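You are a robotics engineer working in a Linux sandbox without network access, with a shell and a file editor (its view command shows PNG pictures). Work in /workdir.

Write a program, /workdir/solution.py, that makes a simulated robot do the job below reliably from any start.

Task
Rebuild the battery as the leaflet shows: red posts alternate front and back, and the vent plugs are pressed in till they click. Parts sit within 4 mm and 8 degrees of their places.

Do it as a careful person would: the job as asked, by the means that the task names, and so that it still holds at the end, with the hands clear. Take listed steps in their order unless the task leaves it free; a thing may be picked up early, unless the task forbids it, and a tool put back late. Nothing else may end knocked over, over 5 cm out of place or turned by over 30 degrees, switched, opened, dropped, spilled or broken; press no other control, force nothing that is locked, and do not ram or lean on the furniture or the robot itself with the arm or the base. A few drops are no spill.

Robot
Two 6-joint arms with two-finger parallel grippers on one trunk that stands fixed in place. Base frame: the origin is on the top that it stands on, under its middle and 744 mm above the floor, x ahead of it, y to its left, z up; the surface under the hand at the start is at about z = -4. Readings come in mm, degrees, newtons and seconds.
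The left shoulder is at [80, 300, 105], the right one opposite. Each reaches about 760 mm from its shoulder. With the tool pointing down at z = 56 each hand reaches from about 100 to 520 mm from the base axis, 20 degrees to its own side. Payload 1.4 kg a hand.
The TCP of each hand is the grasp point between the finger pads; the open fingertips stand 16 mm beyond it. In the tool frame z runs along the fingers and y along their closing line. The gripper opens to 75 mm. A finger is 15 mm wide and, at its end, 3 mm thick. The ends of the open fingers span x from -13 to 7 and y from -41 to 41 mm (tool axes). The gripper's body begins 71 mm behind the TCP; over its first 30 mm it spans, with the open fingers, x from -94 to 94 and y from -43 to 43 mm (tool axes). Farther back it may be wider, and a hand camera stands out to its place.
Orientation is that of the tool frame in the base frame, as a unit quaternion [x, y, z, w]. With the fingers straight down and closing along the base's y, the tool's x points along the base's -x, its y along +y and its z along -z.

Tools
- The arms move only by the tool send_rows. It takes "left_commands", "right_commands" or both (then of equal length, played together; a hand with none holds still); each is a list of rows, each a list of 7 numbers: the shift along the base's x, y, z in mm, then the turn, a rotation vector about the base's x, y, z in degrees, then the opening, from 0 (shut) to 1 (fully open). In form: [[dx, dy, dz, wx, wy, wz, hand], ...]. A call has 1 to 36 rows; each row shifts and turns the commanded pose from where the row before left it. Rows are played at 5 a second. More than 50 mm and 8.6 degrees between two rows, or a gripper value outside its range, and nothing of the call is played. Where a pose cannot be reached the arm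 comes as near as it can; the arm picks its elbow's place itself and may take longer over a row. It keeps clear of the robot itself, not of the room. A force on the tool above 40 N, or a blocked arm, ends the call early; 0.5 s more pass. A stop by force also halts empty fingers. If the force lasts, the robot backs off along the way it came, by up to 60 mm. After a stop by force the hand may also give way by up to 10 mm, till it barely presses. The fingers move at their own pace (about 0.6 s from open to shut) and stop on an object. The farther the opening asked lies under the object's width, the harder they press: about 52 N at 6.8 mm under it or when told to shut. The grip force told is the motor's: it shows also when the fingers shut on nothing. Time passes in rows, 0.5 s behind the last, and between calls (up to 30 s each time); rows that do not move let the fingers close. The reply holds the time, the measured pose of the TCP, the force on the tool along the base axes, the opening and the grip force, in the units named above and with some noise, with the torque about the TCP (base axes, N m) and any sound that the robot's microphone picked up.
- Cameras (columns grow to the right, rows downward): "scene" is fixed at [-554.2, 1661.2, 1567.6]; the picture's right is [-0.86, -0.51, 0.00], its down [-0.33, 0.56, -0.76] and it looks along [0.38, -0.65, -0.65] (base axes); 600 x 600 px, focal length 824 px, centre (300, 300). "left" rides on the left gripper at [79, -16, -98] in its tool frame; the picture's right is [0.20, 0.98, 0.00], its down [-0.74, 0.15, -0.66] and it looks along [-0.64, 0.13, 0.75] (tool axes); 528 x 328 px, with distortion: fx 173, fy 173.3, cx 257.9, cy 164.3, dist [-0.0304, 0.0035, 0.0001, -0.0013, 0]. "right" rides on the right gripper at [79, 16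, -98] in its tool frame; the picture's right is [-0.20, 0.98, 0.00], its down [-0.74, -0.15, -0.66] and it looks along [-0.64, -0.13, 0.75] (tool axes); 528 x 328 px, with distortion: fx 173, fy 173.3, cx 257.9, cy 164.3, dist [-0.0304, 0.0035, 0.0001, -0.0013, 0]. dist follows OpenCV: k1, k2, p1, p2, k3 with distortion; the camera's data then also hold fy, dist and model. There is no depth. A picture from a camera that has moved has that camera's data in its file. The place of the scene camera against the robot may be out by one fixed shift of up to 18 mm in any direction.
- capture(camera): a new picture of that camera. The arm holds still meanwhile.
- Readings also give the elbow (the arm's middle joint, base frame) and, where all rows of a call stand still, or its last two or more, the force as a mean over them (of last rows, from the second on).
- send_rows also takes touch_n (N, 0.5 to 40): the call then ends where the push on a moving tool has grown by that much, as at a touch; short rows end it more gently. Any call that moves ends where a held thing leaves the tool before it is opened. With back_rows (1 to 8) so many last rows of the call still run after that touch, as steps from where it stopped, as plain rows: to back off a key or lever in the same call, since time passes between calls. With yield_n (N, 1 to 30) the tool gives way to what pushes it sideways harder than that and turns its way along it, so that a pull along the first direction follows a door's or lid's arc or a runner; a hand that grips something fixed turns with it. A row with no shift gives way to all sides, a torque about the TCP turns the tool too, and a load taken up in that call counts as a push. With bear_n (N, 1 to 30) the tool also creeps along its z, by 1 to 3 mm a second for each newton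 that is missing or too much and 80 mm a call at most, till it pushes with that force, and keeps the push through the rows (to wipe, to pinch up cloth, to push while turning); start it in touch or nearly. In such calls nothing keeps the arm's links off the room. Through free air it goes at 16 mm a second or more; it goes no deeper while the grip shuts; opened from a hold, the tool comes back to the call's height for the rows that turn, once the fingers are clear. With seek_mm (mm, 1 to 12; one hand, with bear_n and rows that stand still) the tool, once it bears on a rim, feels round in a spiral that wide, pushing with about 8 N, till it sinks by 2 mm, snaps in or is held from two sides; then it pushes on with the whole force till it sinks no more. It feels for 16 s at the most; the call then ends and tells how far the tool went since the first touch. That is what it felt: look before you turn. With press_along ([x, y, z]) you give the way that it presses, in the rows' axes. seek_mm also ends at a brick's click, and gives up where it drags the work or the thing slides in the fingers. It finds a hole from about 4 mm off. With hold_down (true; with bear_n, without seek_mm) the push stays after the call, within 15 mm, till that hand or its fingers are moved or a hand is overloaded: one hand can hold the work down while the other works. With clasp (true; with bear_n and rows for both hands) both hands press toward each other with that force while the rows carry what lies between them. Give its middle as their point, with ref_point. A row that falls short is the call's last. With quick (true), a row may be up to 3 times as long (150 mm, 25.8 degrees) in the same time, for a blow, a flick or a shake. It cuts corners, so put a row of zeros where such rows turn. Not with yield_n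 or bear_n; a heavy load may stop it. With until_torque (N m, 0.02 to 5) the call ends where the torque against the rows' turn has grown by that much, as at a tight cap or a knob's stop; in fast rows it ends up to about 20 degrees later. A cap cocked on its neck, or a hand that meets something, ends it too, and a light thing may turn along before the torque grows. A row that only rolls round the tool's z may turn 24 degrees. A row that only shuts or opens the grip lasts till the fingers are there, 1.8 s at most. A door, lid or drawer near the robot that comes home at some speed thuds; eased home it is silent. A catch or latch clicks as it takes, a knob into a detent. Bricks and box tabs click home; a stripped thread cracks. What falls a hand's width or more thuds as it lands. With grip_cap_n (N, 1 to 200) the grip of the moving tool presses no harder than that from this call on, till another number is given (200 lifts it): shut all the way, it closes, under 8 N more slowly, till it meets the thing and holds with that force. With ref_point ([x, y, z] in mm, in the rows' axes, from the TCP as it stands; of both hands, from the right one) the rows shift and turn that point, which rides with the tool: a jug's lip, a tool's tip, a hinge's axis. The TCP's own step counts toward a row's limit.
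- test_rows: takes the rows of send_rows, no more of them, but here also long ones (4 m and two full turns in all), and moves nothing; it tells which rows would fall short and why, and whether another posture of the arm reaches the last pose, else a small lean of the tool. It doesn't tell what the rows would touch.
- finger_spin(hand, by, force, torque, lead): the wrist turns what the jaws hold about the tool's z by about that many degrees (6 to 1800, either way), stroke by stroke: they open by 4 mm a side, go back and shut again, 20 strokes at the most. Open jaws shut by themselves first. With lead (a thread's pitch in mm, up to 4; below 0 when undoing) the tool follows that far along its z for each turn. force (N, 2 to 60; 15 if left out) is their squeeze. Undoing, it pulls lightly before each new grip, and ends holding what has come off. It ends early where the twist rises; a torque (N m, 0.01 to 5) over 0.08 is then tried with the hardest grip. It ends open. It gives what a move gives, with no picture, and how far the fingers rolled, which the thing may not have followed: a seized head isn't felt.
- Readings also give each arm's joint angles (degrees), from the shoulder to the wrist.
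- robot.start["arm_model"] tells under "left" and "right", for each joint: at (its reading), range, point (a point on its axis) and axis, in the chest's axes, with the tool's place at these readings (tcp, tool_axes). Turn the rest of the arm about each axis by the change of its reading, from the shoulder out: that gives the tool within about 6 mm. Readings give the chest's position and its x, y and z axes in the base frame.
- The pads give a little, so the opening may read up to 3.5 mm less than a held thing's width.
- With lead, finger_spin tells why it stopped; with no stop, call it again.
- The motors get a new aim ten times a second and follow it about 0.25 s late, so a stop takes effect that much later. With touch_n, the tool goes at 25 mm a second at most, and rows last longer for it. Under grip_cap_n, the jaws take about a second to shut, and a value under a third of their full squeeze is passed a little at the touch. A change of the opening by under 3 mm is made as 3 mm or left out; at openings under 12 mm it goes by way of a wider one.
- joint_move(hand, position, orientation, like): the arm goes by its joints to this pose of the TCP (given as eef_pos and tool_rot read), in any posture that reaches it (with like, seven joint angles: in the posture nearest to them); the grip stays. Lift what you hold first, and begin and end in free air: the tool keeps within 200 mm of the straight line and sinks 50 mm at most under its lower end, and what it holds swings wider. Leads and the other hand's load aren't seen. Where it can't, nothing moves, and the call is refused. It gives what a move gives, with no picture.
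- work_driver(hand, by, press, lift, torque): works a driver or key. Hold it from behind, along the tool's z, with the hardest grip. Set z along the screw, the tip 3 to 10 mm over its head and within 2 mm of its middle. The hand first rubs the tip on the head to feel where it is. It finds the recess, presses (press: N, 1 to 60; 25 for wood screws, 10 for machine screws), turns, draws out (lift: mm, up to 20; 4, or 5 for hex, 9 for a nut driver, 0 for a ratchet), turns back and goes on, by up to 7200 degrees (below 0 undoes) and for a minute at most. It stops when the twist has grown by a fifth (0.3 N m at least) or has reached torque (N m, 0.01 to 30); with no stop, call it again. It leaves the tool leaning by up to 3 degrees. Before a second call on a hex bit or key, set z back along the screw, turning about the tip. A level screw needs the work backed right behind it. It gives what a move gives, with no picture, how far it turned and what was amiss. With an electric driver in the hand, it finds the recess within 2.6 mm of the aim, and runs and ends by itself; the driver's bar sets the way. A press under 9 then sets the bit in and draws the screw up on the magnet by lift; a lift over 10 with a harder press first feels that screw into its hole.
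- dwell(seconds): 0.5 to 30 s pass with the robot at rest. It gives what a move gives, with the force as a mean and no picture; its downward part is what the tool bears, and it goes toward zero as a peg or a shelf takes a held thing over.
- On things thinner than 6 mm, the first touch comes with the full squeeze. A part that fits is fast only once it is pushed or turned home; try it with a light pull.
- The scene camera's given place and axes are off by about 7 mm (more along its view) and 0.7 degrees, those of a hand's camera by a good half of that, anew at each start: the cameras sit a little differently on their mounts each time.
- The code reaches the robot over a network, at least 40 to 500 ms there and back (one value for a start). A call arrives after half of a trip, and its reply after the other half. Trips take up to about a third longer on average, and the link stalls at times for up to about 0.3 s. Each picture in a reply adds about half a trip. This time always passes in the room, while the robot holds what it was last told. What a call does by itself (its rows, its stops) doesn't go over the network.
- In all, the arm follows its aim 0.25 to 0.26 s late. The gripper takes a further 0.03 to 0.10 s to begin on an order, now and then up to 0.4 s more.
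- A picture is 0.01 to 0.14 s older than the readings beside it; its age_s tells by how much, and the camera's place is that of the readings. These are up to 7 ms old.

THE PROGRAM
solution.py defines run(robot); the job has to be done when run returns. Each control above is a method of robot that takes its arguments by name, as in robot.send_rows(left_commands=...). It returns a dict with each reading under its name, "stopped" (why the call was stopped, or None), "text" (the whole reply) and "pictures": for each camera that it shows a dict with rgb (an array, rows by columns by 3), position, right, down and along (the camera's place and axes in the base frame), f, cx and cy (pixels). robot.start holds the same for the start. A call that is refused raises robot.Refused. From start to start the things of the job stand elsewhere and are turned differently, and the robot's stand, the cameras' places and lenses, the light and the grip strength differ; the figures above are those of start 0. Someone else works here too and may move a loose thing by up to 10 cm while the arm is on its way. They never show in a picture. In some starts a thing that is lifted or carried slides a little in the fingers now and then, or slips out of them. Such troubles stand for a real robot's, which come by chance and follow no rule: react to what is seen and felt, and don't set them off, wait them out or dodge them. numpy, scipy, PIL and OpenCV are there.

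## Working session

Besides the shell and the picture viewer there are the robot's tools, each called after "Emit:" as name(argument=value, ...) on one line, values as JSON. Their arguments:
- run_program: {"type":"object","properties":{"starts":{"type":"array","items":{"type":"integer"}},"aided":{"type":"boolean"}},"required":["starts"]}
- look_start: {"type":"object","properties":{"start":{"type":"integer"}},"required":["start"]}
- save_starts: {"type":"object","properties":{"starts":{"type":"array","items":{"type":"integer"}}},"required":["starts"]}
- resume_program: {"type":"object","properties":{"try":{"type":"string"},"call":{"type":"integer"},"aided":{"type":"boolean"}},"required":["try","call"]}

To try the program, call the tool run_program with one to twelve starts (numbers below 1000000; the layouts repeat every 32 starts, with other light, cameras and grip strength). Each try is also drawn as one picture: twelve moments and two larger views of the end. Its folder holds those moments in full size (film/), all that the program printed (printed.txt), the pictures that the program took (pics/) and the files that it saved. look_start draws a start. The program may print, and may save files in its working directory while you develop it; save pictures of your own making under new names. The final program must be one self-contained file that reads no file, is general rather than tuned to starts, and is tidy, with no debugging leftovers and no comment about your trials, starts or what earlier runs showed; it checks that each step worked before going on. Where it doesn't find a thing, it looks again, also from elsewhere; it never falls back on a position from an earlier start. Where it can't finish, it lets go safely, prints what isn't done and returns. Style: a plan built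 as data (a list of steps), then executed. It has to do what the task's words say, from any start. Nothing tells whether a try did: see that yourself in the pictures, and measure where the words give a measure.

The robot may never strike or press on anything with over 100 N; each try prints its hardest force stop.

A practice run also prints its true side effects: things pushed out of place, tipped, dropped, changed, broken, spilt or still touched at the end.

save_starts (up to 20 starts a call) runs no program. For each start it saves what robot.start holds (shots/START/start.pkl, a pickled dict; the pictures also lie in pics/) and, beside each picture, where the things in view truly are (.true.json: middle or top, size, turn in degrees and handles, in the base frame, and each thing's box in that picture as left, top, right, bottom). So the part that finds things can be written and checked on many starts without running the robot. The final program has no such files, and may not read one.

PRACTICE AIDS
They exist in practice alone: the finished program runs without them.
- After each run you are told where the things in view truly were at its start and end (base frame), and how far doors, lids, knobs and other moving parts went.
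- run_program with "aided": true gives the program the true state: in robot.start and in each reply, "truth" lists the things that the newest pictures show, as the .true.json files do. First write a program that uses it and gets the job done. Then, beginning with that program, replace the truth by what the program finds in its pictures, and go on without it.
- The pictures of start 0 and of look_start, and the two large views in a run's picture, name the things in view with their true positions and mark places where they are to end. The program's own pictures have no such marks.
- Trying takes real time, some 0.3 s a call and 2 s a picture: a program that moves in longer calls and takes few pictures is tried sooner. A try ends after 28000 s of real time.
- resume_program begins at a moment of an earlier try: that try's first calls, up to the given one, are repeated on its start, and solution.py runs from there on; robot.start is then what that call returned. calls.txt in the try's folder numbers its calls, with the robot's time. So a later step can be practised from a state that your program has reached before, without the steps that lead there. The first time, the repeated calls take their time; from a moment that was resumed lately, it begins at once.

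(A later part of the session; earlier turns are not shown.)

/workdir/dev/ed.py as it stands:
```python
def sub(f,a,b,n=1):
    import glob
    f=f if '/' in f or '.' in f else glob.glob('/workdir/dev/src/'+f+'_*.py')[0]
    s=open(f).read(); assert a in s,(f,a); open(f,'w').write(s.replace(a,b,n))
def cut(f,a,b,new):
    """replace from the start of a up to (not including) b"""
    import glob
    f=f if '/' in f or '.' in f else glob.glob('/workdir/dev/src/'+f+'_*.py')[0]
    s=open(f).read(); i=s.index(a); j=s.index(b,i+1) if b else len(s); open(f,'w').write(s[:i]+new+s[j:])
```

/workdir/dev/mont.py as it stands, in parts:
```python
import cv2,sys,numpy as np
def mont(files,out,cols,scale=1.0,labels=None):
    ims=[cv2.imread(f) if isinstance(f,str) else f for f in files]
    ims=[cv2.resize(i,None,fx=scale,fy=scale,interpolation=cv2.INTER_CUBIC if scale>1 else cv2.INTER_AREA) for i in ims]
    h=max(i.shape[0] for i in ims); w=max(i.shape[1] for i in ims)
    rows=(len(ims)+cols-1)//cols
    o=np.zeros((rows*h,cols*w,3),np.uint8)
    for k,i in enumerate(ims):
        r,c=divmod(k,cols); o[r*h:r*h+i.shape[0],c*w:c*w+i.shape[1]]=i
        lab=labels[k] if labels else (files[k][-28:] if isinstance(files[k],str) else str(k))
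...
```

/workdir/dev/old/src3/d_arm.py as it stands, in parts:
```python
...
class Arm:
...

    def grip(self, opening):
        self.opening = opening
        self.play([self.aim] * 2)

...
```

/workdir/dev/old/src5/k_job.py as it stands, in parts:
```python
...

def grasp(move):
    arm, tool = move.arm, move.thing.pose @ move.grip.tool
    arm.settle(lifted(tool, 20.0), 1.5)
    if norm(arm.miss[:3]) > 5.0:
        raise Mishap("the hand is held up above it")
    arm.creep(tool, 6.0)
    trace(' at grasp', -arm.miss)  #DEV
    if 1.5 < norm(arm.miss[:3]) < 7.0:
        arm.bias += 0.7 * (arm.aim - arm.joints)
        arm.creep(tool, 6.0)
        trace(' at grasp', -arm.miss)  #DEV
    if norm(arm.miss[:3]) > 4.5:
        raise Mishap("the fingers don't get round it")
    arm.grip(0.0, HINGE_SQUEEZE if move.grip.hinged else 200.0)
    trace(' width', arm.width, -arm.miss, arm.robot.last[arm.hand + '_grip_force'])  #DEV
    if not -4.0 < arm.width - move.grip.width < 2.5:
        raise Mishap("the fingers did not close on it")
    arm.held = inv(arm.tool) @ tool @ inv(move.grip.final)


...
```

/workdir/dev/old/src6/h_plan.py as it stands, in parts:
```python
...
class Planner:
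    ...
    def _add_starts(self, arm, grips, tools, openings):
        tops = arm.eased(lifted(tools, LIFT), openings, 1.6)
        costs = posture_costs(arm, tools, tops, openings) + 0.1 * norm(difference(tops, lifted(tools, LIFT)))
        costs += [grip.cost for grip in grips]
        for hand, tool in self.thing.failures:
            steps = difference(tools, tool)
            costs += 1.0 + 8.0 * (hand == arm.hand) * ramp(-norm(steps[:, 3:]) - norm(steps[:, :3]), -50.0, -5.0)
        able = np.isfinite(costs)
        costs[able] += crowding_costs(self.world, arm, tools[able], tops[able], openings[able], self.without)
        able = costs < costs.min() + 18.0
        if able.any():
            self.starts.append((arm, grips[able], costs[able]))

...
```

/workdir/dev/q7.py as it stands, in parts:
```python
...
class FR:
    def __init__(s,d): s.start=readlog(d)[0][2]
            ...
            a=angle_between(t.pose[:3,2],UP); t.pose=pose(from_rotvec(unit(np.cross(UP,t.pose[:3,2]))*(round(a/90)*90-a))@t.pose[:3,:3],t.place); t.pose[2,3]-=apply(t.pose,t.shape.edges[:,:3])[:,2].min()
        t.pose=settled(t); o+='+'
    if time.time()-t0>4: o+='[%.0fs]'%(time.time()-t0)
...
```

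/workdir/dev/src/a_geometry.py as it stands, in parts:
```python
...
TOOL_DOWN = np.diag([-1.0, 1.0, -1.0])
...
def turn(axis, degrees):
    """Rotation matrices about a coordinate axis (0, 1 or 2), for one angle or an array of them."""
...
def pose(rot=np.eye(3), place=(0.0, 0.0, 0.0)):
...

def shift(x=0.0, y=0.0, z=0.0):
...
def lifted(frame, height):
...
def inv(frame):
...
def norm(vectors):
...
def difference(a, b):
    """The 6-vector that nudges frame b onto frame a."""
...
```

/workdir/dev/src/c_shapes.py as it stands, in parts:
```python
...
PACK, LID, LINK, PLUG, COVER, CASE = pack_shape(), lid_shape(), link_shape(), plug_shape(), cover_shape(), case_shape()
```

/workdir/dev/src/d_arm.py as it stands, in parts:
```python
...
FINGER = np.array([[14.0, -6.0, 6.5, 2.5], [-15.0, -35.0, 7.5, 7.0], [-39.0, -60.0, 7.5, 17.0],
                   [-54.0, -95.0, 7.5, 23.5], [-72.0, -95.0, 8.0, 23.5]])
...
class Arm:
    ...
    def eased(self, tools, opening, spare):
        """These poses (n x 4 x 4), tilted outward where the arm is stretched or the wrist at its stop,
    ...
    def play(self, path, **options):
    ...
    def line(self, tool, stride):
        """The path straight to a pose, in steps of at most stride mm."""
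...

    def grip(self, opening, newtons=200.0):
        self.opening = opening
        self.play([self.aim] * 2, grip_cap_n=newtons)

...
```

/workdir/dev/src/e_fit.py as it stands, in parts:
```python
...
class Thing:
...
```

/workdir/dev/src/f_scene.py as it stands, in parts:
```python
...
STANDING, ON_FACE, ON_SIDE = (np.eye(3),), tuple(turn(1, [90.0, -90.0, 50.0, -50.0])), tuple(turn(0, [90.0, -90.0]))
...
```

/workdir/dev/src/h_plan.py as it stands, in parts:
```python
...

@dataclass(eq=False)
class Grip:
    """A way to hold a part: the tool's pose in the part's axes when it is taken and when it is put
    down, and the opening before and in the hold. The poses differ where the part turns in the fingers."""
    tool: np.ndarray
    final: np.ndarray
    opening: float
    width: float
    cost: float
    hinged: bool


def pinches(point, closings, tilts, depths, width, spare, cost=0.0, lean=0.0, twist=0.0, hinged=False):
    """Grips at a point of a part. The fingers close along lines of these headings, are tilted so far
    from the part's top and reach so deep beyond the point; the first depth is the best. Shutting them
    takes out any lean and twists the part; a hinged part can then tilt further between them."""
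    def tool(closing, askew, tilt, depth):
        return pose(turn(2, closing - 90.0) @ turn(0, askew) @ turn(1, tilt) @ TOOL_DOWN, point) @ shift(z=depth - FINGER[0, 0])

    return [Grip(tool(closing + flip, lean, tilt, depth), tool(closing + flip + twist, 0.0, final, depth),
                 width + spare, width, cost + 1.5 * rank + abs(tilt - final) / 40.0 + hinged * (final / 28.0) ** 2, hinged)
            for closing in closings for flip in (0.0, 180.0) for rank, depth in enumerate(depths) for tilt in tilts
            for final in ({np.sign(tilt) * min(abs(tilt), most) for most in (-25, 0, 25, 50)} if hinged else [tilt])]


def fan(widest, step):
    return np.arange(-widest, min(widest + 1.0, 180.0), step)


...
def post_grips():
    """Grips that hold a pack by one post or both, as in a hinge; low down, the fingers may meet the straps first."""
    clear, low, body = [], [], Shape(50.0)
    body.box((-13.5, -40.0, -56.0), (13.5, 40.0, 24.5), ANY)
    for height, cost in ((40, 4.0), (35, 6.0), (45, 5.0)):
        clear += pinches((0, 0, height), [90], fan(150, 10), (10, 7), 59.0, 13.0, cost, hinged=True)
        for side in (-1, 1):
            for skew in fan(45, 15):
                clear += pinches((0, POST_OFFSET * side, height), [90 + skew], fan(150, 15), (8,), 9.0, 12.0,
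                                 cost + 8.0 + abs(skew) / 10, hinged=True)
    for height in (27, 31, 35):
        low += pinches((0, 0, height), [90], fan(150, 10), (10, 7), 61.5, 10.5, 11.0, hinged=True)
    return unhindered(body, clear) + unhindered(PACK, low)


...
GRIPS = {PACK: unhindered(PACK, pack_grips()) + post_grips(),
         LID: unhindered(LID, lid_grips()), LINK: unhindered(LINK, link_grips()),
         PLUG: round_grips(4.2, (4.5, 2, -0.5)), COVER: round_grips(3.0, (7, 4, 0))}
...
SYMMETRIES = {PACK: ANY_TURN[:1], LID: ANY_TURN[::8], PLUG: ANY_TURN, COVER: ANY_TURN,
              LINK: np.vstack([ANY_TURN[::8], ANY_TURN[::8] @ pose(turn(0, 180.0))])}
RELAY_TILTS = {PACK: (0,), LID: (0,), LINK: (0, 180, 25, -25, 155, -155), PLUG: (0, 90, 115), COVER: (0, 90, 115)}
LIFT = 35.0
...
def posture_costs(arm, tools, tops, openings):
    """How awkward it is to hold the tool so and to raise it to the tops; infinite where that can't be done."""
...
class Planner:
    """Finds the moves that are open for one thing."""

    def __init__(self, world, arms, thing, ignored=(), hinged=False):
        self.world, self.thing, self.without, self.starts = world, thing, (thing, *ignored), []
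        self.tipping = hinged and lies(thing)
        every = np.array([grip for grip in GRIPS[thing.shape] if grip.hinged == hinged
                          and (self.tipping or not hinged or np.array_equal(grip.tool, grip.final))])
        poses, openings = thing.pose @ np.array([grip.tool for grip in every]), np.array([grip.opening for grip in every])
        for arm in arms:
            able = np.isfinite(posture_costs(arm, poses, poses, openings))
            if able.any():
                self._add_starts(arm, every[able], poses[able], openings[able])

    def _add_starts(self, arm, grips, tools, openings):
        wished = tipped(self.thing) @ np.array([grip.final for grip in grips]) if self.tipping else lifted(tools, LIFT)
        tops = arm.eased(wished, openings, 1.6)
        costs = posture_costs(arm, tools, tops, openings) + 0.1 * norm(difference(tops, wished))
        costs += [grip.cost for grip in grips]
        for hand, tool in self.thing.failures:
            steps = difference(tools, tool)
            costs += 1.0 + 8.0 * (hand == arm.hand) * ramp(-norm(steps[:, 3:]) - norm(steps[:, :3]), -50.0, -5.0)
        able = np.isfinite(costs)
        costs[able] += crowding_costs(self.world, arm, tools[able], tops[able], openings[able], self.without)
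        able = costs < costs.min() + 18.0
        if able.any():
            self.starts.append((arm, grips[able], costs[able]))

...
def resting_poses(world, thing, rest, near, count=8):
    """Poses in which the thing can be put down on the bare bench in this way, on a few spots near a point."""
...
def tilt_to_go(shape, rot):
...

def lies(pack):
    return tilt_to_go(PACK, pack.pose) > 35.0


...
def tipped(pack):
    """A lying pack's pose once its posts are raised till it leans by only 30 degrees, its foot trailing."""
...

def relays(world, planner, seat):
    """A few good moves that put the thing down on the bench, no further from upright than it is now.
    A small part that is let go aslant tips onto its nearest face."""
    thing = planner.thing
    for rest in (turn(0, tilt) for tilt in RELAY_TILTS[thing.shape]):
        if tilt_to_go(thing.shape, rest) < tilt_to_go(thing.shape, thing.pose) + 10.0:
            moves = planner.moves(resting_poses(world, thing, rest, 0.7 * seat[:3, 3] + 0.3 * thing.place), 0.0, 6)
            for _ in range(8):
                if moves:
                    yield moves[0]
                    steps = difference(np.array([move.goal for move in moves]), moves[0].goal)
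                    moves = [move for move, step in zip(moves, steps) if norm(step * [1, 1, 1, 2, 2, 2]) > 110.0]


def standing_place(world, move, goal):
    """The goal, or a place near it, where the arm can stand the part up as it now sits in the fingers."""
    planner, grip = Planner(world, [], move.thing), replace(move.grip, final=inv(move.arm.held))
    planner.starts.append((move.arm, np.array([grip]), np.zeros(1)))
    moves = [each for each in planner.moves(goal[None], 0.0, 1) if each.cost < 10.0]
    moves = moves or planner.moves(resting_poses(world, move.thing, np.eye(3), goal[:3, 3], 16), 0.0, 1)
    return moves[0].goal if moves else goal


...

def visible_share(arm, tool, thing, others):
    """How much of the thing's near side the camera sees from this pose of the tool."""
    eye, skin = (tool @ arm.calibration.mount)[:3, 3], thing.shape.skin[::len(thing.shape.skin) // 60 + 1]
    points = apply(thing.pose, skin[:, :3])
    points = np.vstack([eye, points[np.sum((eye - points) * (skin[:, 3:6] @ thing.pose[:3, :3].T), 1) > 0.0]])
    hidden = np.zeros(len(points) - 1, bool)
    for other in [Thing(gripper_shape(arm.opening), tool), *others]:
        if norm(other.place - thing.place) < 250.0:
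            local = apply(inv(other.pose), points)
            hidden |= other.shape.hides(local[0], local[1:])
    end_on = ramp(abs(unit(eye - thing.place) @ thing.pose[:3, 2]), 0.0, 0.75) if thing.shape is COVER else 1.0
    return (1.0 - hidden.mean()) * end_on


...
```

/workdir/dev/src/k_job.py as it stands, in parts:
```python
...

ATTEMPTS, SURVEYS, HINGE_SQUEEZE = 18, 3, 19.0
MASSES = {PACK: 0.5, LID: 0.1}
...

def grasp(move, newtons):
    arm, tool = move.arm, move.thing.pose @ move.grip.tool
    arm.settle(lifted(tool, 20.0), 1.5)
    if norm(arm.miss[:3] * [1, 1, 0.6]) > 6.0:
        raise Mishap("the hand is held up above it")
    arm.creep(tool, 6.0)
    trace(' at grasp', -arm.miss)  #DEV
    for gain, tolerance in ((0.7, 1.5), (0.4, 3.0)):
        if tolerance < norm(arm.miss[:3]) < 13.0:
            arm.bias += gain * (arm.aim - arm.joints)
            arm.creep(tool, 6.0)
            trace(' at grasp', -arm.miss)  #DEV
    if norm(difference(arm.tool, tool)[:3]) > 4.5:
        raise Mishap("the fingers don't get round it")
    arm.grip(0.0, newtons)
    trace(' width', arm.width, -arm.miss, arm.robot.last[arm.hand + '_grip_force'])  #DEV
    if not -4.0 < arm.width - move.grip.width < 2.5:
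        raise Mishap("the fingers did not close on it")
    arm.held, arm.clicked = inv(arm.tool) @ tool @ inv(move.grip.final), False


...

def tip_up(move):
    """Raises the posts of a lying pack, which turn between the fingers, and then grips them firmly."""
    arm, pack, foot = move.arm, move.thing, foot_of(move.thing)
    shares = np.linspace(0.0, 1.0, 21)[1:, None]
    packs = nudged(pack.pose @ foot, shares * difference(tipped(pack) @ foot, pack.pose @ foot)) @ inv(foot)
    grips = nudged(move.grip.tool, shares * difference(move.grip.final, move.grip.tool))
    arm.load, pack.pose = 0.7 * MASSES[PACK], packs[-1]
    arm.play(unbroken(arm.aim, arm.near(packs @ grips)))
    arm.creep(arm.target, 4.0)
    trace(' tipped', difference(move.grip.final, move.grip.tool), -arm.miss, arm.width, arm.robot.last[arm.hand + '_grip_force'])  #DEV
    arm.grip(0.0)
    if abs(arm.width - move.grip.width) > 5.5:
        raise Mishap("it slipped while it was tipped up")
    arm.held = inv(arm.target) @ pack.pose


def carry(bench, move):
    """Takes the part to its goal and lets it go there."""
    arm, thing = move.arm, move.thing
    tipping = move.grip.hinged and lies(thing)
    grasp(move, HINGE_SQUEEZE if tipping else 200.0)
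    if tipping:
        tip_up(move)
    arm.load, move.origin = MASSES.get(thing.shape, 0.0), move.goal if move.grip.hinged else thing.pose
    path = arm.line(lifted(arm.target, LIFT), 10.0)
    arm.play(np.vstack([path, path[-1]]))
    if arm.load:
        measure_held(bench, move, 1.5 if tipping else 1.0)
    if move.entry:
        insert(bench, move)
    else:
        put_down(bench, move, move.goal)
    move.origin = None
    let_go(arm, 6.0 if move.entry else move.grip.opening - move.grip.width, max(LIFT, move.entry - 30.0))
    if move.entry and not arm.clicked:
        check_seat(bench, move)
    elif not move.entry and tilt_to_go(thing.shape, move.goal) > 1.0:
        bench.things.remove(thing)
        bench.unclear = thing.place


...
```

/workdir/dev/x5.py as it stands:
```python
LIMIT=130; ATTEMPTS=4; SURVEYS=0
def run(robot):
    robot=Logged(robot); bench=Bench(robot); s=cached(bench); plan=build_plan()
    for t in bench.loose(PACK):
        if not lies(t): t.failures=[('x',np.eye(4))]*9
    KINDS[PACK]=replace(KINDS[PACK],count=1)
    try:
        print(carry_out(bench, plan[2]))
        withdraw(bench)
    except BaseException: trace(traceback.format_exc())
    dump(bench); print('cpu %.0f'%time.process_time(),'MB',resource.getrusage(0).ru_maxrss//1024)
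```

```bash
cd /workdir/dev; cp -r src old/src8; cat > e2.py <<'EOF'
from ed import *
cut('h','@dataclass(eq=False)\nclass Grip','def fan(','''@dataclass(eq=False)
class Grip:
    """A way to hold a part: the tool's pose in the part's axes before and after the fingers shut, and
    the opening before and in the hold. A pack that is held by its posts may slowly droop."""
    tool: np.ndarray
    final: np.ndarray
    opening: float
    width: float
    cost: float
    by_posts: bool


def pinches(point, closings, tilts, depths, width, spare, cost=0.0, lean=0.0, twist=0.0, by_posts=False):
    """Grips at a point of a part. The fingers close along lines of these headings, are tilted so far
    from the part's top and reach so deep beyond the point; the first depth is the best. Shutting them
    takes out any lean and twists the part."""
    def tool(closing, askew, tilt, depth):
        return pose(turn(2, closing - 90.0) @ turn(0, askew) @ turn(1, tilt) @ TOOL_DOWN, point) @ shift(z=depth - FINGER[0, 0])

    return [Grip(tool(closing + flip, lean, tilt, depth), tool(closing + flip + twist, 0.0, tilt, depth),
                 width + spare, width, cost + 1.5 * rank, by_posts)
            for closing in closings for flip in (0.0, 180.0) for rank, depth in enumerate(depths) for tilt in tilts]


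''')
sub('h','by one post or both, as in a hinge; low','by one post or both; low')
sub('h','hinged=True)','by_posts=True)',99)
sub('h','''RELAY_TILTS = {PACK: (0,), LID: (0,), LINK: (0, 180, 25, -25, 155, -155), PLUG: (0, 90, 115), COVER: (0, 90, 115)}''',
'''RELAY_RESTS = {PACK: turn(1, [0, 90, -90]), LID: STANDING, LINK: turn(0, [0, 180, 25, -25, 155, -155]),
               PLUG: turn(0, [0, 90, 115]), COVER: turn(0, [0, 90, 115])}''')
cut('h','    def __init__(self, world, arms, thing, ignored','        poses, openings = thing.pose','''    def __init__(self, world, arms, thing, ignored=(), by_posts=False):
        self.world, self.thing, self.without, self.starts = world, thing, (thing, *ignored), []
        every = np.array([grip for grip in GRIPS[thing.shape] if grip.by_posts == by_posts])
''')
sub('h','''        wished = tipped(self.thing) @ np.array([grip.final for grip in grips]) if self.tipping else lifted(tools, LIFT)
        tops = arm.eased(wished, openings, 1.6)
        costs = posture_costs(arm, tools, tops, openings) + 0.1 * norm(difference(tops, wished))
''','''        tops = arm.eased(lifted(tools, LIFT), openings, 1.6)
        costs = posture_costs(arm, tools, tops, openings) + 0.1 * norm(difference(tops, lifted(tools, LIFT)))
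''')
cut('h','def lies(pack)','def relays','')
sub('h','''    for rest in (turn(0, tilt) for tilt in RELAY_TILTS[thing.shape]):
        if tilt_to_go(thing.shape, rest) < tilt_to_go(thing.shape, thing.pose) + 10.0:
            moves = planner.moves(resting_poses(world, thing, rest, 0.7 * seat[:3, 3] + 0.3 * thing.place), 0.0, 6)
''','''    for rest in RELAY_RESTS[thing.shape]:
        if tilt_to_go(thing.shape, rest) < tilt_to_go(thing.shape, thing.pose) + (55.0 if thing.shape is PACK else 10.0):
            moves = planner.moves(resting_poses(world, thing, rest, 0.7 * seat[:3, 3] + 0.3 * thing.place), 0.0, 6)
''')
cut('h','def standing_place','def visible_share','''def resting_place(world, move, goal):
    """The goal, or a place near it, where the arm can put the part down as it now sits in the fingers."""
    planner, grip = Planner(world, [], move.thing), replace(move.grip, final=inv(move.arm.held))
    planner.starts.append((move.arm, np.array([grip]), np.zeros(1)))
    moves = [each for each in planner.moves(goal[None], 0.0, 1) if each.cost < 12.0]
    moves = moves or planner.moves(resting_poses(world, move.thing, goal[:3, :3], goal[:3, 3], 16), 0.0, 1)
    moves = moves or planner.moves(resting_poses(world, move.thing, np.eye(3), goal[:3, 3], 16), 0.0, 1)
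    return moves[0].goal if moves else goal


def onward_cost(world, arms, relay, seats, entry):
    """What it will cost to take a part on to its seat from where this move leaves it."""
    left, place = Thing(relay.thing.shape, relay.goal), relay.goal[:3, 3]
    tilt = tilt_to_go(left.shape, left.pose)
    if left.shape is PACK and tilt > 45.0:
        upright = resting_poses(world, relay.thing, np.eye(3), place, 3)
        costs = [9.0 + move.cost for move in Planner(world, arms, left, [relay.thing], True).moves(upright, 0.0, 3)]
    else:
        costs = [move.cost for move in Planner(world, arms, left, [relay.thing]).moves(seats, entry, 100 // len(seats))]
    return min(costs + [30.0 + 0.3 * tilt + 0.05 * norm(place - seats[0, :3, 3])])


def next_move(world, arms, things, seat, entry):
    """The move that takes one of the things to the seat, or else one after which it can be gripped anew."""
    shape = things[0].shape
    seats, planners, best, total = seat @ SYMMETRIES[shape], [], None, np.inf
    for thing in things:
        if total > 7.0:
            planners.append(Planner(world, arms, thing))
            for move in planners[-1].moves(seats, entry, 300 // len(seats))[:1]:
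                if move.cost < total:
                    best, total = move, move.cost
    if total > 18.0 and shape is PACK:
        planners += [Planner(world, arms, thing, by_posts=True) for thing in things]
    for planner in planners:
        for move in relays(world, planner, seat) if total > 18.0 and planner.starts else ():
            if move.cost + 9.0 < total:
                cost = move.cost + 3.0 + onward_cost(world, arms, move, seats, entry)
                if cost < total:
                    best, total = move, cost
    return best


''')
cut('k','def tip_up','def carry(','')
cut('k','''    tipping = move.grip.hinged and lies(thing)''','''    path = arm.line(lifted(arm.target, LIFT), 10.0)''','''    grasp(move)
    arm.load, move.origin = MASSES.get(thing.shape, 0.0), move.goal if move.grip.by_posts else thing.pose
''')
sub('k','1.5 if tipping else 1.0','1.0')
sub('k','def grasp(move, newtons):','def grasp(move):')
sub('k','arm.grip(0.0, newtons)','arm.grip(0.0)')
sub('k','.hinged','.by_posts',99)
sub('k','standing_place','resting_place',99)
sub('k','ATTEMPTS, SURVEYS, HINGE_SQUEEZE = 18, 3, 19.0','ATTEMPTS, SURVEYS = 18, 3')
sub('k','elif not move.entry and tilt_to_go','elif not move.entry and thing.shape is not PACK and tilt_to_go')
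sub('d','''    def grip(self, opening, newtons=200.0):
        self.opening = opening
        self.play([self.aim] * 2, grip_cap_n=newtons)''','''    def grip(self, opening):
        self.opening = opening
        self.play([self.aim] * 2)''')
sub('x5.py','not lies(t)','tilt_to_go(PACK,t.pose)<35')
sub('x5.py','ATTEMPTS=4','ATTEMPTS=6')
EOF
python3 e2.py; sed -i "s/t.pose=settled(t); o+='+'/t.pose=settled(t); o+='+(%d)'%angle_between(t.pose[:3,2],UP)/" q7.py; cat dl.py | head -20; time python3 q7.py 1 3 5 7 11 13 19 22 31 0
```

```text
import os; os.environ['OPENBLAS_NUM_THREADS']='1'
import glob,pickle,json,re,time,sys,os
for _f in sorted(glob.glob('/workdir/dev/src/*.py')): exec(compile(open(_f).read(),_f,'exec'))
from mont import mont
np.set_printoptions(precision=2,suppress=True,linewidth=220)
def startof(d):
    s=int(re.search(r'start(\d+)',d).group(1)); return pickle.load(open(f'/workdir/shots/{s}/start.pkl','rb'))
def loadp(d):
    st=startof(d); cal={h:Calibration(h,st) for h in SIDE}; out=[]
    for f in sorted(glob.glob(d+'/pics/*.png'),key=lambda f:int(f.split('/')[-1].split('_')[0])):
        h=f[:-4].split('_')[-1]
        if h=='scene': continue
        p=json.load(open(f[:-3]+'json')); p['rgb']=cv2.imread(f)[...,::-1].copy()
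        v=View(h,p,cal[h],0.); v.file=f; out.append(v)
    return out,cal
def truth(d):
    s=int(re.search(r'start(\d+)',d).group(1))%32; return json.load(open(f'/workdir/shots/{s}/pics/000_scene.true.json'))['things']
def loadc(d):
    vs,cal=loadp(d); Ps,err,P=pickle.load(open(d+'/cal.pkl','rb'))
    for h in SIDE: cal[h].errors=err[h]
== 1 . . . . pa(0)l23:0>0/1+(0)pa(0)l23:10>9/4 pa(74)l59:55>40/28+(90)pa(90)l59:30>59/14+(0)pa(0)l23:10>9/4 . . . . . li(12)l16:21>29/13 . . . . . . .
== 3 . . . . . pa(91)l9:32>59/21+(0)pa(0)l23:10>10/5 . . . . . . . . . . . . .
== 5 . . . . pa(0)l23:20>19/2+(0)pa(0)l23:10>10/5 pa(89)l59:30>29/10+(90)pa(90)l59:40>50/13+(0)pa(0)l23:19>20/6 . . . . . . . . . . . pl(90)l17:45>45/12 co(89)r17:30>60/18
== 7 . . . . . pa(80)l59:39>29/15+(90)pa(90)r59:40>50/13+(0)pa(0)r23:10>10/4 . . . . . li(0)r16:21>15/40 . . . . . pl(151)r17:17>35/17+(90)pl(90)r17:45>44/17 .
== 11 . . . . pa(0)l9:45>45/25+(0)pa(0)l23:10>9/4 pa(71)l9:51>33/59+(90)pa(90)l59:30>59/14+(0)pa(0)l23:10>9/4 li(6)l17:37>39/15 . . . . . . . . . . . .
== 13 . . . . pa(0)l59:49>50/15+(0)pa(0)l23:10>9/4 FAILpack(90)[492. 365.  12.] . . . . . li(0)l16:14>0/16 . . . . . . .
== 19 . . . . pa(0)l23:59>59/13+(0)pa(0)l23:10>9/4 pa(80)l61:49>40/32+(90)pa(90)l59:40>50/13+(0)pa(0)l23:10>9/4 . . . . . none . . . . . . .
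== 22 . . . pa(0)l23:29>30/14 pa(0)l9:44>45/19+(0)pa(0)r23:10>10/5 pa(90)l61:40>40/19+(90)pa(90)r59:40>50/13+(0)pa(0)r23:10>10/4 . . . . . li(0)r16:19>19/14 . . . . . pl(179)r17:44>19/11+(90)pl(90)r17:37>52/14 .
== 31 . . . . . pa(69)l9:7>75/25+(0)pa(0)l23:10>9/5 . . . . . . . . . . . pl(88)l17:16>14/4+(90)pl(90)r17:45>44/15 .
== 0 . . . pa(0)r23:49>50/9+(0)pa(0)l23:10>9/4 . pa(0)l23:45>44/16 li(6)r17:37>40/14 . . . . . . . . . . pl(180)r17:30>35/4+(90)pl(90)l17:29>59/15 .
real	1m25.940s
user	1m25.264s
sys	0m0.467s
```

```bash
cd /workdir/dev; cat src/*.py harness.py x5.py > ../solution.py
```

```text
(no output)
```

Emit:
run_program(starts=[1,3,5,7,11,22,19,31], aided=true)

```text
start 1: the program ran to its end; ended at 119 s after 57 calls; force stops 0; side effects: none; picture: runs/021_start1/film.png
truly, at the start (base frame, mm): lead plate pack middle [277.0, 600.0, 50.0], turned -127.0 degrees; lead plate pack middle [553.0, 651.0, 23.0], turned 77.0 degrees; lead plate pack middle [308.0, 507.0, 50.0], turned -25.0 degrees; lead plate pack middle [403.0, 396.0, 50.0], turned 71.0 degrees; lead plate pack middle [503.0, 267.0, 50.0], turned 21.0 degrees; lead plate pack middle [299.0, 426.0, 50.0], turned 97.0 degrees; battery lid middle [433.0, -45.0, 21.0], turned -103.0 degrees; lead link middle [512.0, 188.0, 1.0], turned -152.0 degrees; lead link middle [207.0, 153.0, 1.0], turned 81.0 degrees; lead link middle [281.0, 339.0, 1.0], turned 129.0 degrees; lead link middle [546.0, -48.0, 1.0], turned -19.0 degrees; lead link middle [390.0, -173.0, 6.0], turned -83.0 degrees; plus terminal cover middle [152.0, 51.0, 6.0], turned -135.0 degrees; vent plug middle [365.0, 74.0, 14.0], turned 77.0 degrees; vent plug middle [356.0, 35.0, 14.0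], turned 77.0 degrees; vent plug middle [346.0, -4.0, 14.0], turned 77.0 degrees
truly, at the end (base frame, mm): lead plate pack middle [277.0, 600.0, 50.0], turned -127.0 degrees; lead plate pack middle [381.0, 271.0, 56.0], turned -103.0 degrees; lead plate pack middle [308.0, 507.0, 50.0], turned -25.0 degrees; lead plate pack middle [403.0, 396.0, 50.0], turned 71.0 degrees; lead plate pack middle [503.0, 267.0, 50.0], turned 21.0 degrees; lead plate pack middle [299.0, 426.0, 50.0], turned 97.0 degrees; battery lid middle [433.0, -45.0, 21.0], turned -103.0 degrees; lead link middle [512.0, 188.0, 1.0], turned -152.0 degrees; lead link middle [207.0, 153.0, 1.0], turned 81.0 degrees; lead link middle [281.0, 339.0, 1.0], turned 129.0 degrees; lead link middle [546.0, -48.0, 1.0], turned -19.0 degrees; lead link middle [390.0, -173.0, 6.0], turned -83.0 degrees; plus terminal cover middle [152.0, 51.0, 6.0], turned -135.0 degrees; vent plug middle [365.0, 74.0, 14.0], turned 77.0 degrees; vent plug middle [356.0, 35.0, 14.0], turned 77.0 degrees; vent plug middle [346.0, -4.0, 14.0], turned 77.0 degrees
True
cpu 8 MB 188

start 3: the program ran to its end; ended at 9 s after 3 calls; force stops 0; side effects: none; picture: runs/021_start3/film.png
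truly, at the start (base frame, mm): lead plate pack middle [184.0, 313.0, 15.0], turned -15.0 degrees; lead plate pack middle [317.0, 473.0, 59.0], turned 162.0 degrees; lead plate pack middle [158.0, 133.0, 51.0], turned -64.0 degrees; lead plate pack middle [409.0, 281.0, 51.0], turned -74.0 degrees; lead plate pack middle [93.0, 490.0, 51.0], turned 169.0 degrees; lead plate pack middle [357.0, 346.0, 55.0], turned -149.0 degrees; battery lid middle [414.0, 10.0, 20.0], turned 83.0 degrees; lead link middle [421.0, -253.0, 2.0], turned 153.0 degrees; lead link middle [159.0, -60.0, 2.0], turned 99.0 degrees; lead link middle [218.0, -68.0, 8.0], turned 112.0 degrees; lead link middle [381.0, 166.0, 2.0], turned -135.0 degrees; lead link middle [60.0, -102.0, 2.0], turned 61.0 degrees; plus terminal cover middle [180.0, 30.0, 7.0], turned -172.0 degrees; vent plug middle [302.0, 83.0, 7.0], turned -117.0 degrees; vent plug middle [320.0, -14.0, 15.0], turned 92.0 degrees; vent plug middle [322.0, -54.0, 15.0], turned 92.0 degrees
truly, at the end (base frame, mm): lead plate pack middle [184.0, 313.0, 15.0], turned -15.0 degrees; lead plate pack middle [317.0, 473.0, 59.0], turned 162.0 degrees; lead plate pack middle [158.0, 133.0, 51.0], turned -64.0 degrees; lead plate pack middle [409.0, 281.0, 51.0], turned -74.0 degrees; lead plate pack middle [93.0, 490.0, 51.0], turned 169.0 degrees; lead plate pack middle [357.0, 346.0, 55.0], turned -149.0 degrees; battery lid middle [414.0, 10.0, 20.0], turned 83.0 degrees; lead link middle [421.0, -253.0, 2.0], turned 153.0 degrees; lead link middle [159.0, -60.0, 2.0], turned 99.0 degrees; lead link middle [218.0, -68.0, 8.0], turned 112.0 degrees; lead link middle [381.0, 166.0, 2.0], turned -135.0 degrees; lead link middle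 [60.0, -102.0, 2.0], turned 61.0 degrees; plus terminal cover middle [180.0, 30.0, 7.0], turned -172.0 degrees; vent plug middle [302.0, 83.0, 7.0], turned -117.0 degrees; vent plug middle [320.0, -14.0, 15.0], turned 92.0 degrees; vent plug middle [294.0, -220.0, 7.0], turned 77.0 degrees
False
cpu 3 MB 188

start 5: the program ran to its end; ended at 194 s after 89 calls; force stops 1, the hardest at 50 N; side effects: none; picture: runs/021_start5/film.png
truly, at the start (base frame, mm): lead plate pack middle [477.0, 402.0, 47.0], turned -21.0 degrees; lead plate pack middle [307.0, 228.0, 47.0], turned 107.0 degrees; lead plate pack middle [395.0, 178.0, 47.0], turned 110.0 degrees; lead plate pack middle [426.0, 290.0, 4.0], turned 9.0 degrees; lead plate pack middle [100.0, 47.0, 47.0], turned -78.0 degrees; lead plate pack middle [228.0, 336.0, 55.0], turned -175.0 degrees; battery lid middle [456.0, -170.0, 18.0], turned -79.0 degrees; lead link middle [183.0, -79.0, -2.0], turned 134.0 degrees; lead link middle [386.0, 87.0, -2.0], turned 110.0 degrees; lead link middle [192.0, -242.0, -2.0], turned -105.0 degrees; lead link middle [354.0, -332.0, 2.0], turned 102.0 degrees; lead link middle [260.0, -47.0, -2.0], turned -162.0 degrees; plus terminal cover middle [304.0, -353.0, 1.0], turned -179.0 degrees; vent plug middle [299.0, -80.0, 7.0], turned -82.0 degrees; vent plug middle [352.0, -129.0, 11.0], turned 101.0 degrees; vent plug middle [360.0, -169.0, 11.0], turned 101.0 degrees
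truly, at the end (base frame, mm): lead plate pack middle [477.0, 402.0, 47.0], turned -21.0 degrees; lead plate pack middle [307.0, 228.0, 47.0], turned 107.0 degrees; lead plate pack middle [423.0, 104.0, 10.0], turned 10.0 degrees; lead plate pack middle [276.0, 96.0, 53.0], turned -79.0 degrees; lead plate pack middle [100.0, 47.0, 47.0], turned -78.0 degrees; lead plate pack middle [228.0, 336.0, 55.0], turned -175.0 degrees; battery lid middle [456.0, -170.0, 18.0], turned -79.0 degrees; lead link middle [183.0, -79.0, -2.0], turned 134.0 degrees; lead link middle [385.0, 84.0, -2.0], turned 110.0 degrees; lead link middle [193.0, -243.0, -2.0], turned -106.0 degrees; lead link middle [354.0, -332.0, 2.0], turned 102.0 degrees; lead link middle [260.0, -47.0, -2.0], turned -162.0 degrees; plus terminal cover middle [304.0, -353.0, 1.0], turned -179.0 degrees; vent plug middle [299.0, -80.0, 7.0], turned -82.0 degrees; vent plug middle [352.0, -129.0, 11.0], turned 101.0 degrees; vent plug middle [360.0, -169.0, 11.0], turned 101.0 degrees
plate pack of cell 3: stopped in row 2 (left hand): the force on the tool passed its limit at 50 N (the readings are from after the stop)
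True
cpu 11 MB 189

start 7: the program ran to its end; ended at 166 s after 80 calls; force stops 1, the hardest at 63 N; side effects: none; picture: runs/021_start7/film.png
truly, at the start (base frame, mm): lead plate pack middle [73.0, -136.0, 52.0], turned -99.0 degrees; lead plate pack middle [478.0, -48.0, 18.0], turned 178.0 degrees; lead plate pack middle [404.0, -135.0, 52.0], turned 97.0 degrees; lead plate pack middle [314.0, 63.0, 60.0], turned -41.0 degrees; lead plate pack middle [407.0, 19.0, 60.0], turned 92.0 degrees; lead plate pack middle [383.0, -320.0, 52.0], turned -171.0 degrees; battery lid middle [457.0, -576.0, 21.0], turned 0.0 degrees; lead link middle [126.0, -251.0, 3.0], turned 105.0 degrees; lead link middle [405.0, -229.0, 3.0], turned 158.0 degrees; lead link middle [277.0, -481.0, 9.0], turned 92.0 degrees; lead link middle [141.0, -402.0, 3.0], turned 99.0 degrees; lead link middle [510.0, -494.0, 3.0], turned -155.0 degrees; plus terminal cover middle [379.0, -654.0, 14.0], turned -162.0 degrees; vent plug middle [292.0, -361.0, 10.0], turned -48.0 degrees; vent plug middle [310.0, -468.0, 16.0], turned 91.0 degrees; vent plug middle [310.0, -508.0, 16.0], turned 91.0 degrees
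truly, at the end (base frame, mm): lead plate pack middle [73.0, -136.0, 52.0], turned -99.0 degrees; lead plate pack middle [159.0, -555.0, 52.0], turned 51.0 degrees; lead plate pack middle [417.0, -215.0, 11.0], turned 98.0 degrees; lead plate pack middle [314.0, 63.0, 60.0], turned -41.0 degrees; lead plate pack middle [407.0, 19.0, 60.0], turned 92.0 degrees; lead plate pack middle [350.0, -326.0, 49.0], turned -173.0 degrees; battery lid middle [457.0, -576.0, 21.0], turned 0.0 degrees; lead link middle [126.0, -251.0, 3.0], turned 105.0 degrees; lead link middle [405.0, -257.0, 3.0], turned 163.0 degrees; lead link middle [277.0, -481.0, 9.0], turned 92.0 degrees; lead link middle [141.0, -402.0, 3.0], turned 99.0 degrees; lead link middle [510.0, -494.0, 3.0], turned -155.0 degrees; plus terminal cover middle [379.0, -654.0, 14.0], turned -162.0 degrees; vent plug middle [310.0, -468.0, 16.0], turned 91.0 degrees; vent plug middle [310.0, -508.0, 16.0], turned 91.0 degrees; vent plug middle [311.0, -548.0, 16.0], turned 91.0 degrees
plate pack of cell 3: stopped in row 27 (right hand): the force on the tool passed its limit at 63 N (the readings are from after the stop)
plate pack of cell 3: it is not where it was
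False
cpu 8 MB 197

start 11: the program ran to its end; ended at 148 s after 70 calls; force stops 0; side effects: none; picture: runs/021_start11/film.png
truly, at the start (base frame, mm): lead plate pack middle [421.0, 557.0, 62.0], turned -102.0 degrees; lead plate pack middle [514.0, 333.0, 54.0], turned 96.0 degrees; lead plate pack middle [509.0, 273.0, 54.0], turned -107.0 degrees; lead plate pack middle [687.0, 451.0, 54.0], turned 124.0 degrees; lead plate pack middle [558.0, 629.0, 28.0], turned 78.0 degrees; lead plate pack middle [185.0, 437.0, 54.0], turned 126.0 degrees; battery lid middle [456.0, -155.0, 23.0], turned -52.0 degrees; lead link middle [454.0, 139.0, 5.0], turned -84.0 degrees; lead link middle [157.0, -18.0, 5.0], turned 8.0 degrees; lead link middle [521.0, 155.0, 5.0], turned 132.0 degrees; lead link middle [86.0, -22.0, 5.0], turned -129.0 degrees; lead link middle [274.0, -52.0, 11.0], turned 143.0 degrees; plus terminal cover middle [171.0, -98.0, 10.0], turned -168.0 degrees; vent plug middle [374.0, 113.0, 10.0], turned -139.0 degrees; vent plug middle [352.0, 12.0, 18.0], turned 78.0 degrees; vent plug middle [343.0, -27.0, 18.0], turned 78.0 degrees
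truly, at the end (base frame, mm): lead plate pack middle [421.0, 557.0, 62.0], turned -102.0 degrees; lead plate pack middle [514.0, 333.0, 54.0], turned 96.0 degrees; lead plate pack middle [484.0, 212.0, 11.0], turned 70.0 degrees; lead plate pack middle [687.0, 451.0, 54.0], turned 124.0 degrees; lead plate pack middle [373.0, 247.0, 60.0], turned -103.0 degrees; lead plate pack middle [185.0, 437.0, 54.0], turned 126.0 degrees; battery lid middle [456.0, -155.0, 23.0], turned -52.0 degrees; lead link middle [454.0, 139.0, 5.0], turned -84.0 degrees; lead link middle [157.0, -18.0, 5.0], turned 8.0 degrees; lead link middle [521.0, 153.0, 5.0], turned 134.0 degrees; lead link middle [86.0, -22.0, 5.0], turned -129.0 degrees; lead link middle [274.0, -52.0, 11.0], turned 143.0 degrees; plus terminal cover middle [171.0, -98.0, 10.0], turned -168.0 degrees; vent plug middle [374.0, 113.0, 10.0], turned -139.0 degrees; vent plug middle [352.0, 12.0, 18.0], turned 78.0 degrees; vent plug middle [343.0, -27.0, 18.0], turned 78.0 degrees
True
cpu 9 MB 188

start 22: the program ran to its end; ended at 140 s after 64 calls; force stops 0; side effects: none; picture: runs/021_start22/film.png
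truly, at the start (base frame, mm): lead plate pack middle [602.0, 149.0, 52.0], turned 9.0 degrees; lead plate pack middle [354.0, 7.0, 9.0], turned -74.0 degrees; lead plate pack middle [409.0, -203.0, 52.0], turned -50.0 degrees; lead plate pack middle [203.0, 35.0, 52.0], turned -81.0 degrees; lead plate pack middle [428.0, -137.0, 52.0], turned -97.0 degrees; lead plate pack middle [131.0, 142.0, 52.0], turned 137.0 degrees; battery lid middle [429.0, -506.0, 20.0], turned 1.0 degrees; lead link middle [74.0, -551.0, 3.0], turned -164.0 degrees; lead link middle [152.0, -84.0, 3.0], turned -161.0 degrees; lead link middle [155.0, -173.0, 3.0], turned 62.0 degrees; lead link middle [441.0, -339.0, 9.0], turned -101.0 degrees; lead link middle [58.0, -172.0, 3.0], turned -171.0 degrees; plus terminal cover middle [339.0, -338.0, 14.0], turned -2.0 degrees; vent plug middle [298.0, -243.0, 8.0], turned -16.0 degrees; vent plug middle [299.0, -349.0, 16.0], turned 84.0 degrees; vent plug middle [295.0, -389.0, 16.0], turned 84.0 degrees
truly, at the end (base frame, mm): lead plate pack middle [602.0, 149.0, 52.0], turned 9.0 degrees; lead plate pack middle [290.0, -113.0, 58.0], turned -95.0 degrees; lead plate pack middle [409.0, -203.0, 52.0], turned -50.0 degrees; lead plate pack middle [203.0, 35.0, 52.0], turned -81.0 degrees; lead plate pack middle [428.0, -137.0, 52.0], turned -97.0 degrees; lead plate pack middle [131.0, 142.0, 52.0], turned 137.0 degrees; battery lid middle [429.0, -506.0, 20.0], turned 1.0 degrees; lead link middle [74.0, -551.0, 3.0], turned -164.0 degrees; lead link middle [152.0, -84.0, 3.0], turned -161.0 degrees; lead link middle [155.0, -173.0, 3.0], turned 62.0 degrees; lead link middle [441.0, -339.0, 9.0], turned -101.0 degrees; lead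 link middle [58.0, -172.0, 3.0], turned -171.0 degrees; plus terminal cover middle [339.0, -338.0, 14.0], turned -2.0 degrees; vent plug middle [299.0, -349.0, 16.0], turned 84.0 degrees; vent plug middle [295.0, -389.0, 16.0], turned 84.0 degrees; vent plug middle [291.0, -428.0, 16.0], turned 84.0 degrees
True
cpu 7 MB 188

start 19: the program ran to its end; ended at 240 s after 118 calls; force stops 0; side effects: none; picture: runs/021_start19/film.png
truly, at the start (base frame, mm): lead plate pack middle [457.0, 748.0, 18.0], turned -104.0 degrees; lead plate pack middle [252.0, 529.0, 49.0], turned 94.0 degrees; lead plate pack middle [677.0, 624.0, 49.0], turned 108.0 degrees; lead plate pack middle [485.0, 465.0, 49.0], turned -123.0 degrees; lead plate pack middle [568.0, 493.0, 57.0], turned 163.0 degrees; lead plate pack middle [530.0, 309.0, 49.0], turned 166.0 degrees; battery lid middle [450.0, 124.0, 19.0], turned 84.0 degrees; lead link middle [234.0, 343.0, 0.0], turned -95.0 degrees; lead link middle [164.0, 4.0, 0.0], turned -89.0 degrees; lead link middle [120.0, 235.0, 0.0], turned -16.0 degrees; lead link middle [194.0, 238.0, 0.0], turned -127.0 degrees; plus terminal cover middle [285.0, 364.0, 6.0], turned 167.0 degrees; vent plug middle [361.0, 159.0, 13.0], turned 76.0 degrees; vent plug middle [352.0, 121.0, 13.0], turned 76.0 degrees; vent plug middle [342.0, 82.0, 13.0], turned 76.0 degrees; vent plug middle [332.0, 43.0, 13.0], turned 76.0 degrees
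truly, at the end (base frame, mm): lead plate pack middle [249.0, 441.0, 49.0], turned -89.0 degrees; lead plate pack middle [252.0, 529.0, 49.0], turned 94.0 degrees; lead plate pack middle [677.0, 624.0, 49.0], turned 108.0 degrees; lead plate pack middle [485.0, 465.0, 49.0], turned -123.0 degrees; lead plate pack middle [568.0, 493.0, 57.0], turned 163.0 degrees; lead plate pack middle [530.0, 309.0, 49.0], turned 166.0 degrees; battery lid middle [450.0, 124.0, 19.0], turned 84.0 degrees; lead link middle [234.0, 343.0, 0.0], turned -95.0 degrees; lead link middle [164.0, 4.0, 0.0], turned -89.0 degrees; lead link middle [120.0, 235.0, 0.0], turned -16.0 degrees; lead link middle [194.0, 238.0, 0.0], turned -127.0 degrees; plus terminal cover middle [285.0, 364.0, 6.0], turned 167.0 degrees; vent plug middle [361.0, 159.0, 13.0], turned 76.0 degrees; vent plug middle [352.0, 121.0, 13.0], turned 76.0 degrees; vent plug middle [342.0, 82.0, 13.0], turned 76.0 degrees; vent plug middle [332.0, 43.0, 13.0], turned 76.0 degrees
plate pack of cell 3: stopped in row 5 (left hand): the held thing left the tool
plate pack of cell 3: it is not where it was
False
cpu 16 MB 197

start 31: the program ran to its end; ended at 167 s after 86 calls; force stops 0; side effects: none; picture: runs/021_start31/film.png
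truly, at the start (base frame, mm): lead plate pack middle [363.0, 618.0, 18.0], turned -91.0 degrees; lead plate pack middle [305.0, 460.0, 53.0], turned -91.0 degrees; lead plate pack middle [211.0, 227.0, 45.0], turned -159.0 degrees; lead plate pack middle [546.0, 514.0, 45.0], turned 75.0 degrees; lead plate pack middle [189.0, 463.0, 45.0], turned 2.0 degrees; lead plate pack middle [539.0, 454.0, 45.0], turned 86.0 degrees; battery lid middle [442.0, -87.0, 16.0], turned -91.0 degrees; lead link middle [422.0, 275.0, -4.0], turned 121.0 degrees; lead link middle [108.0, -177.0, -4.0], turned -2.0 degrees; lead link middle [98.0, -132.0, -4.0], turned 17.0 degrees; lead link middle [244.0, -37.0, 2.0], turned 79.0 degrees; lead link middle [436.0, 134.0, -4.0], turned -49.0 degrees; plus terminal cover middle [315.0, -88.0, 8.0], turned 101.0 degrees; vent plug middle [351.0, 64.0, -1.0], turned 3.0 degrees; vent plug middle [348.0, -26.0, 9.0], turned 89.0 degrees; vent plug middle [348.0, -66.0, 9.0], turned 89.0 degrees
truly, at the end (base frame, mm): lead plate pack middle [321.0, 209.0, 51.0], turned -92.0 degrees; lead plate pack middle [305.0, 460.0, 53.0], turned -91.0 degrees; lead plate pack middle [211.0, 227.0, 45.0], turned -159.0 degrees; lead plate pack middle [546.0, 514.0, 45.0], turned 75.0 degrees; lead plate pack middle [189.0, 463.0, 45.0], turned 2.0 degrees; lead plate pack middle [539.0, 454.0, 45.0], turned 86.0 degrees; battery lid middle [442.0, -87.0, 16.0], turned -91.0 degrees; lead link middle [422.0, 275.0, -4.0], turned 121.0 degrees; lead link middle [108.0, -177.0, -4.0], turned -2.0 degrees; lead link middle [98.0, -132.0, -4.0], turned 17.0 degrees; lead link middle [244.0, -37.0, 2.0], turned 79.0 degrees; lead link middle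 [436.0, 134.0, -4.0], turned -49.0 degrees; plus terminal cover middle [315.0, -88.0, 8.0], turned 101.0 degrees; vent plug middle [351.0, 64.0, -1.0], turned 3.0 degrees; vent plug middle [348.0, -26.0, 9.0], turned 89.0 degrees; vent plug middle [348.0, -66.0, 9.0], turned 89.0 degrees
plate pack of cell 3: stopped in row 5 (left hand): the held thing left the tool
True
cpu 8 MB 188
```

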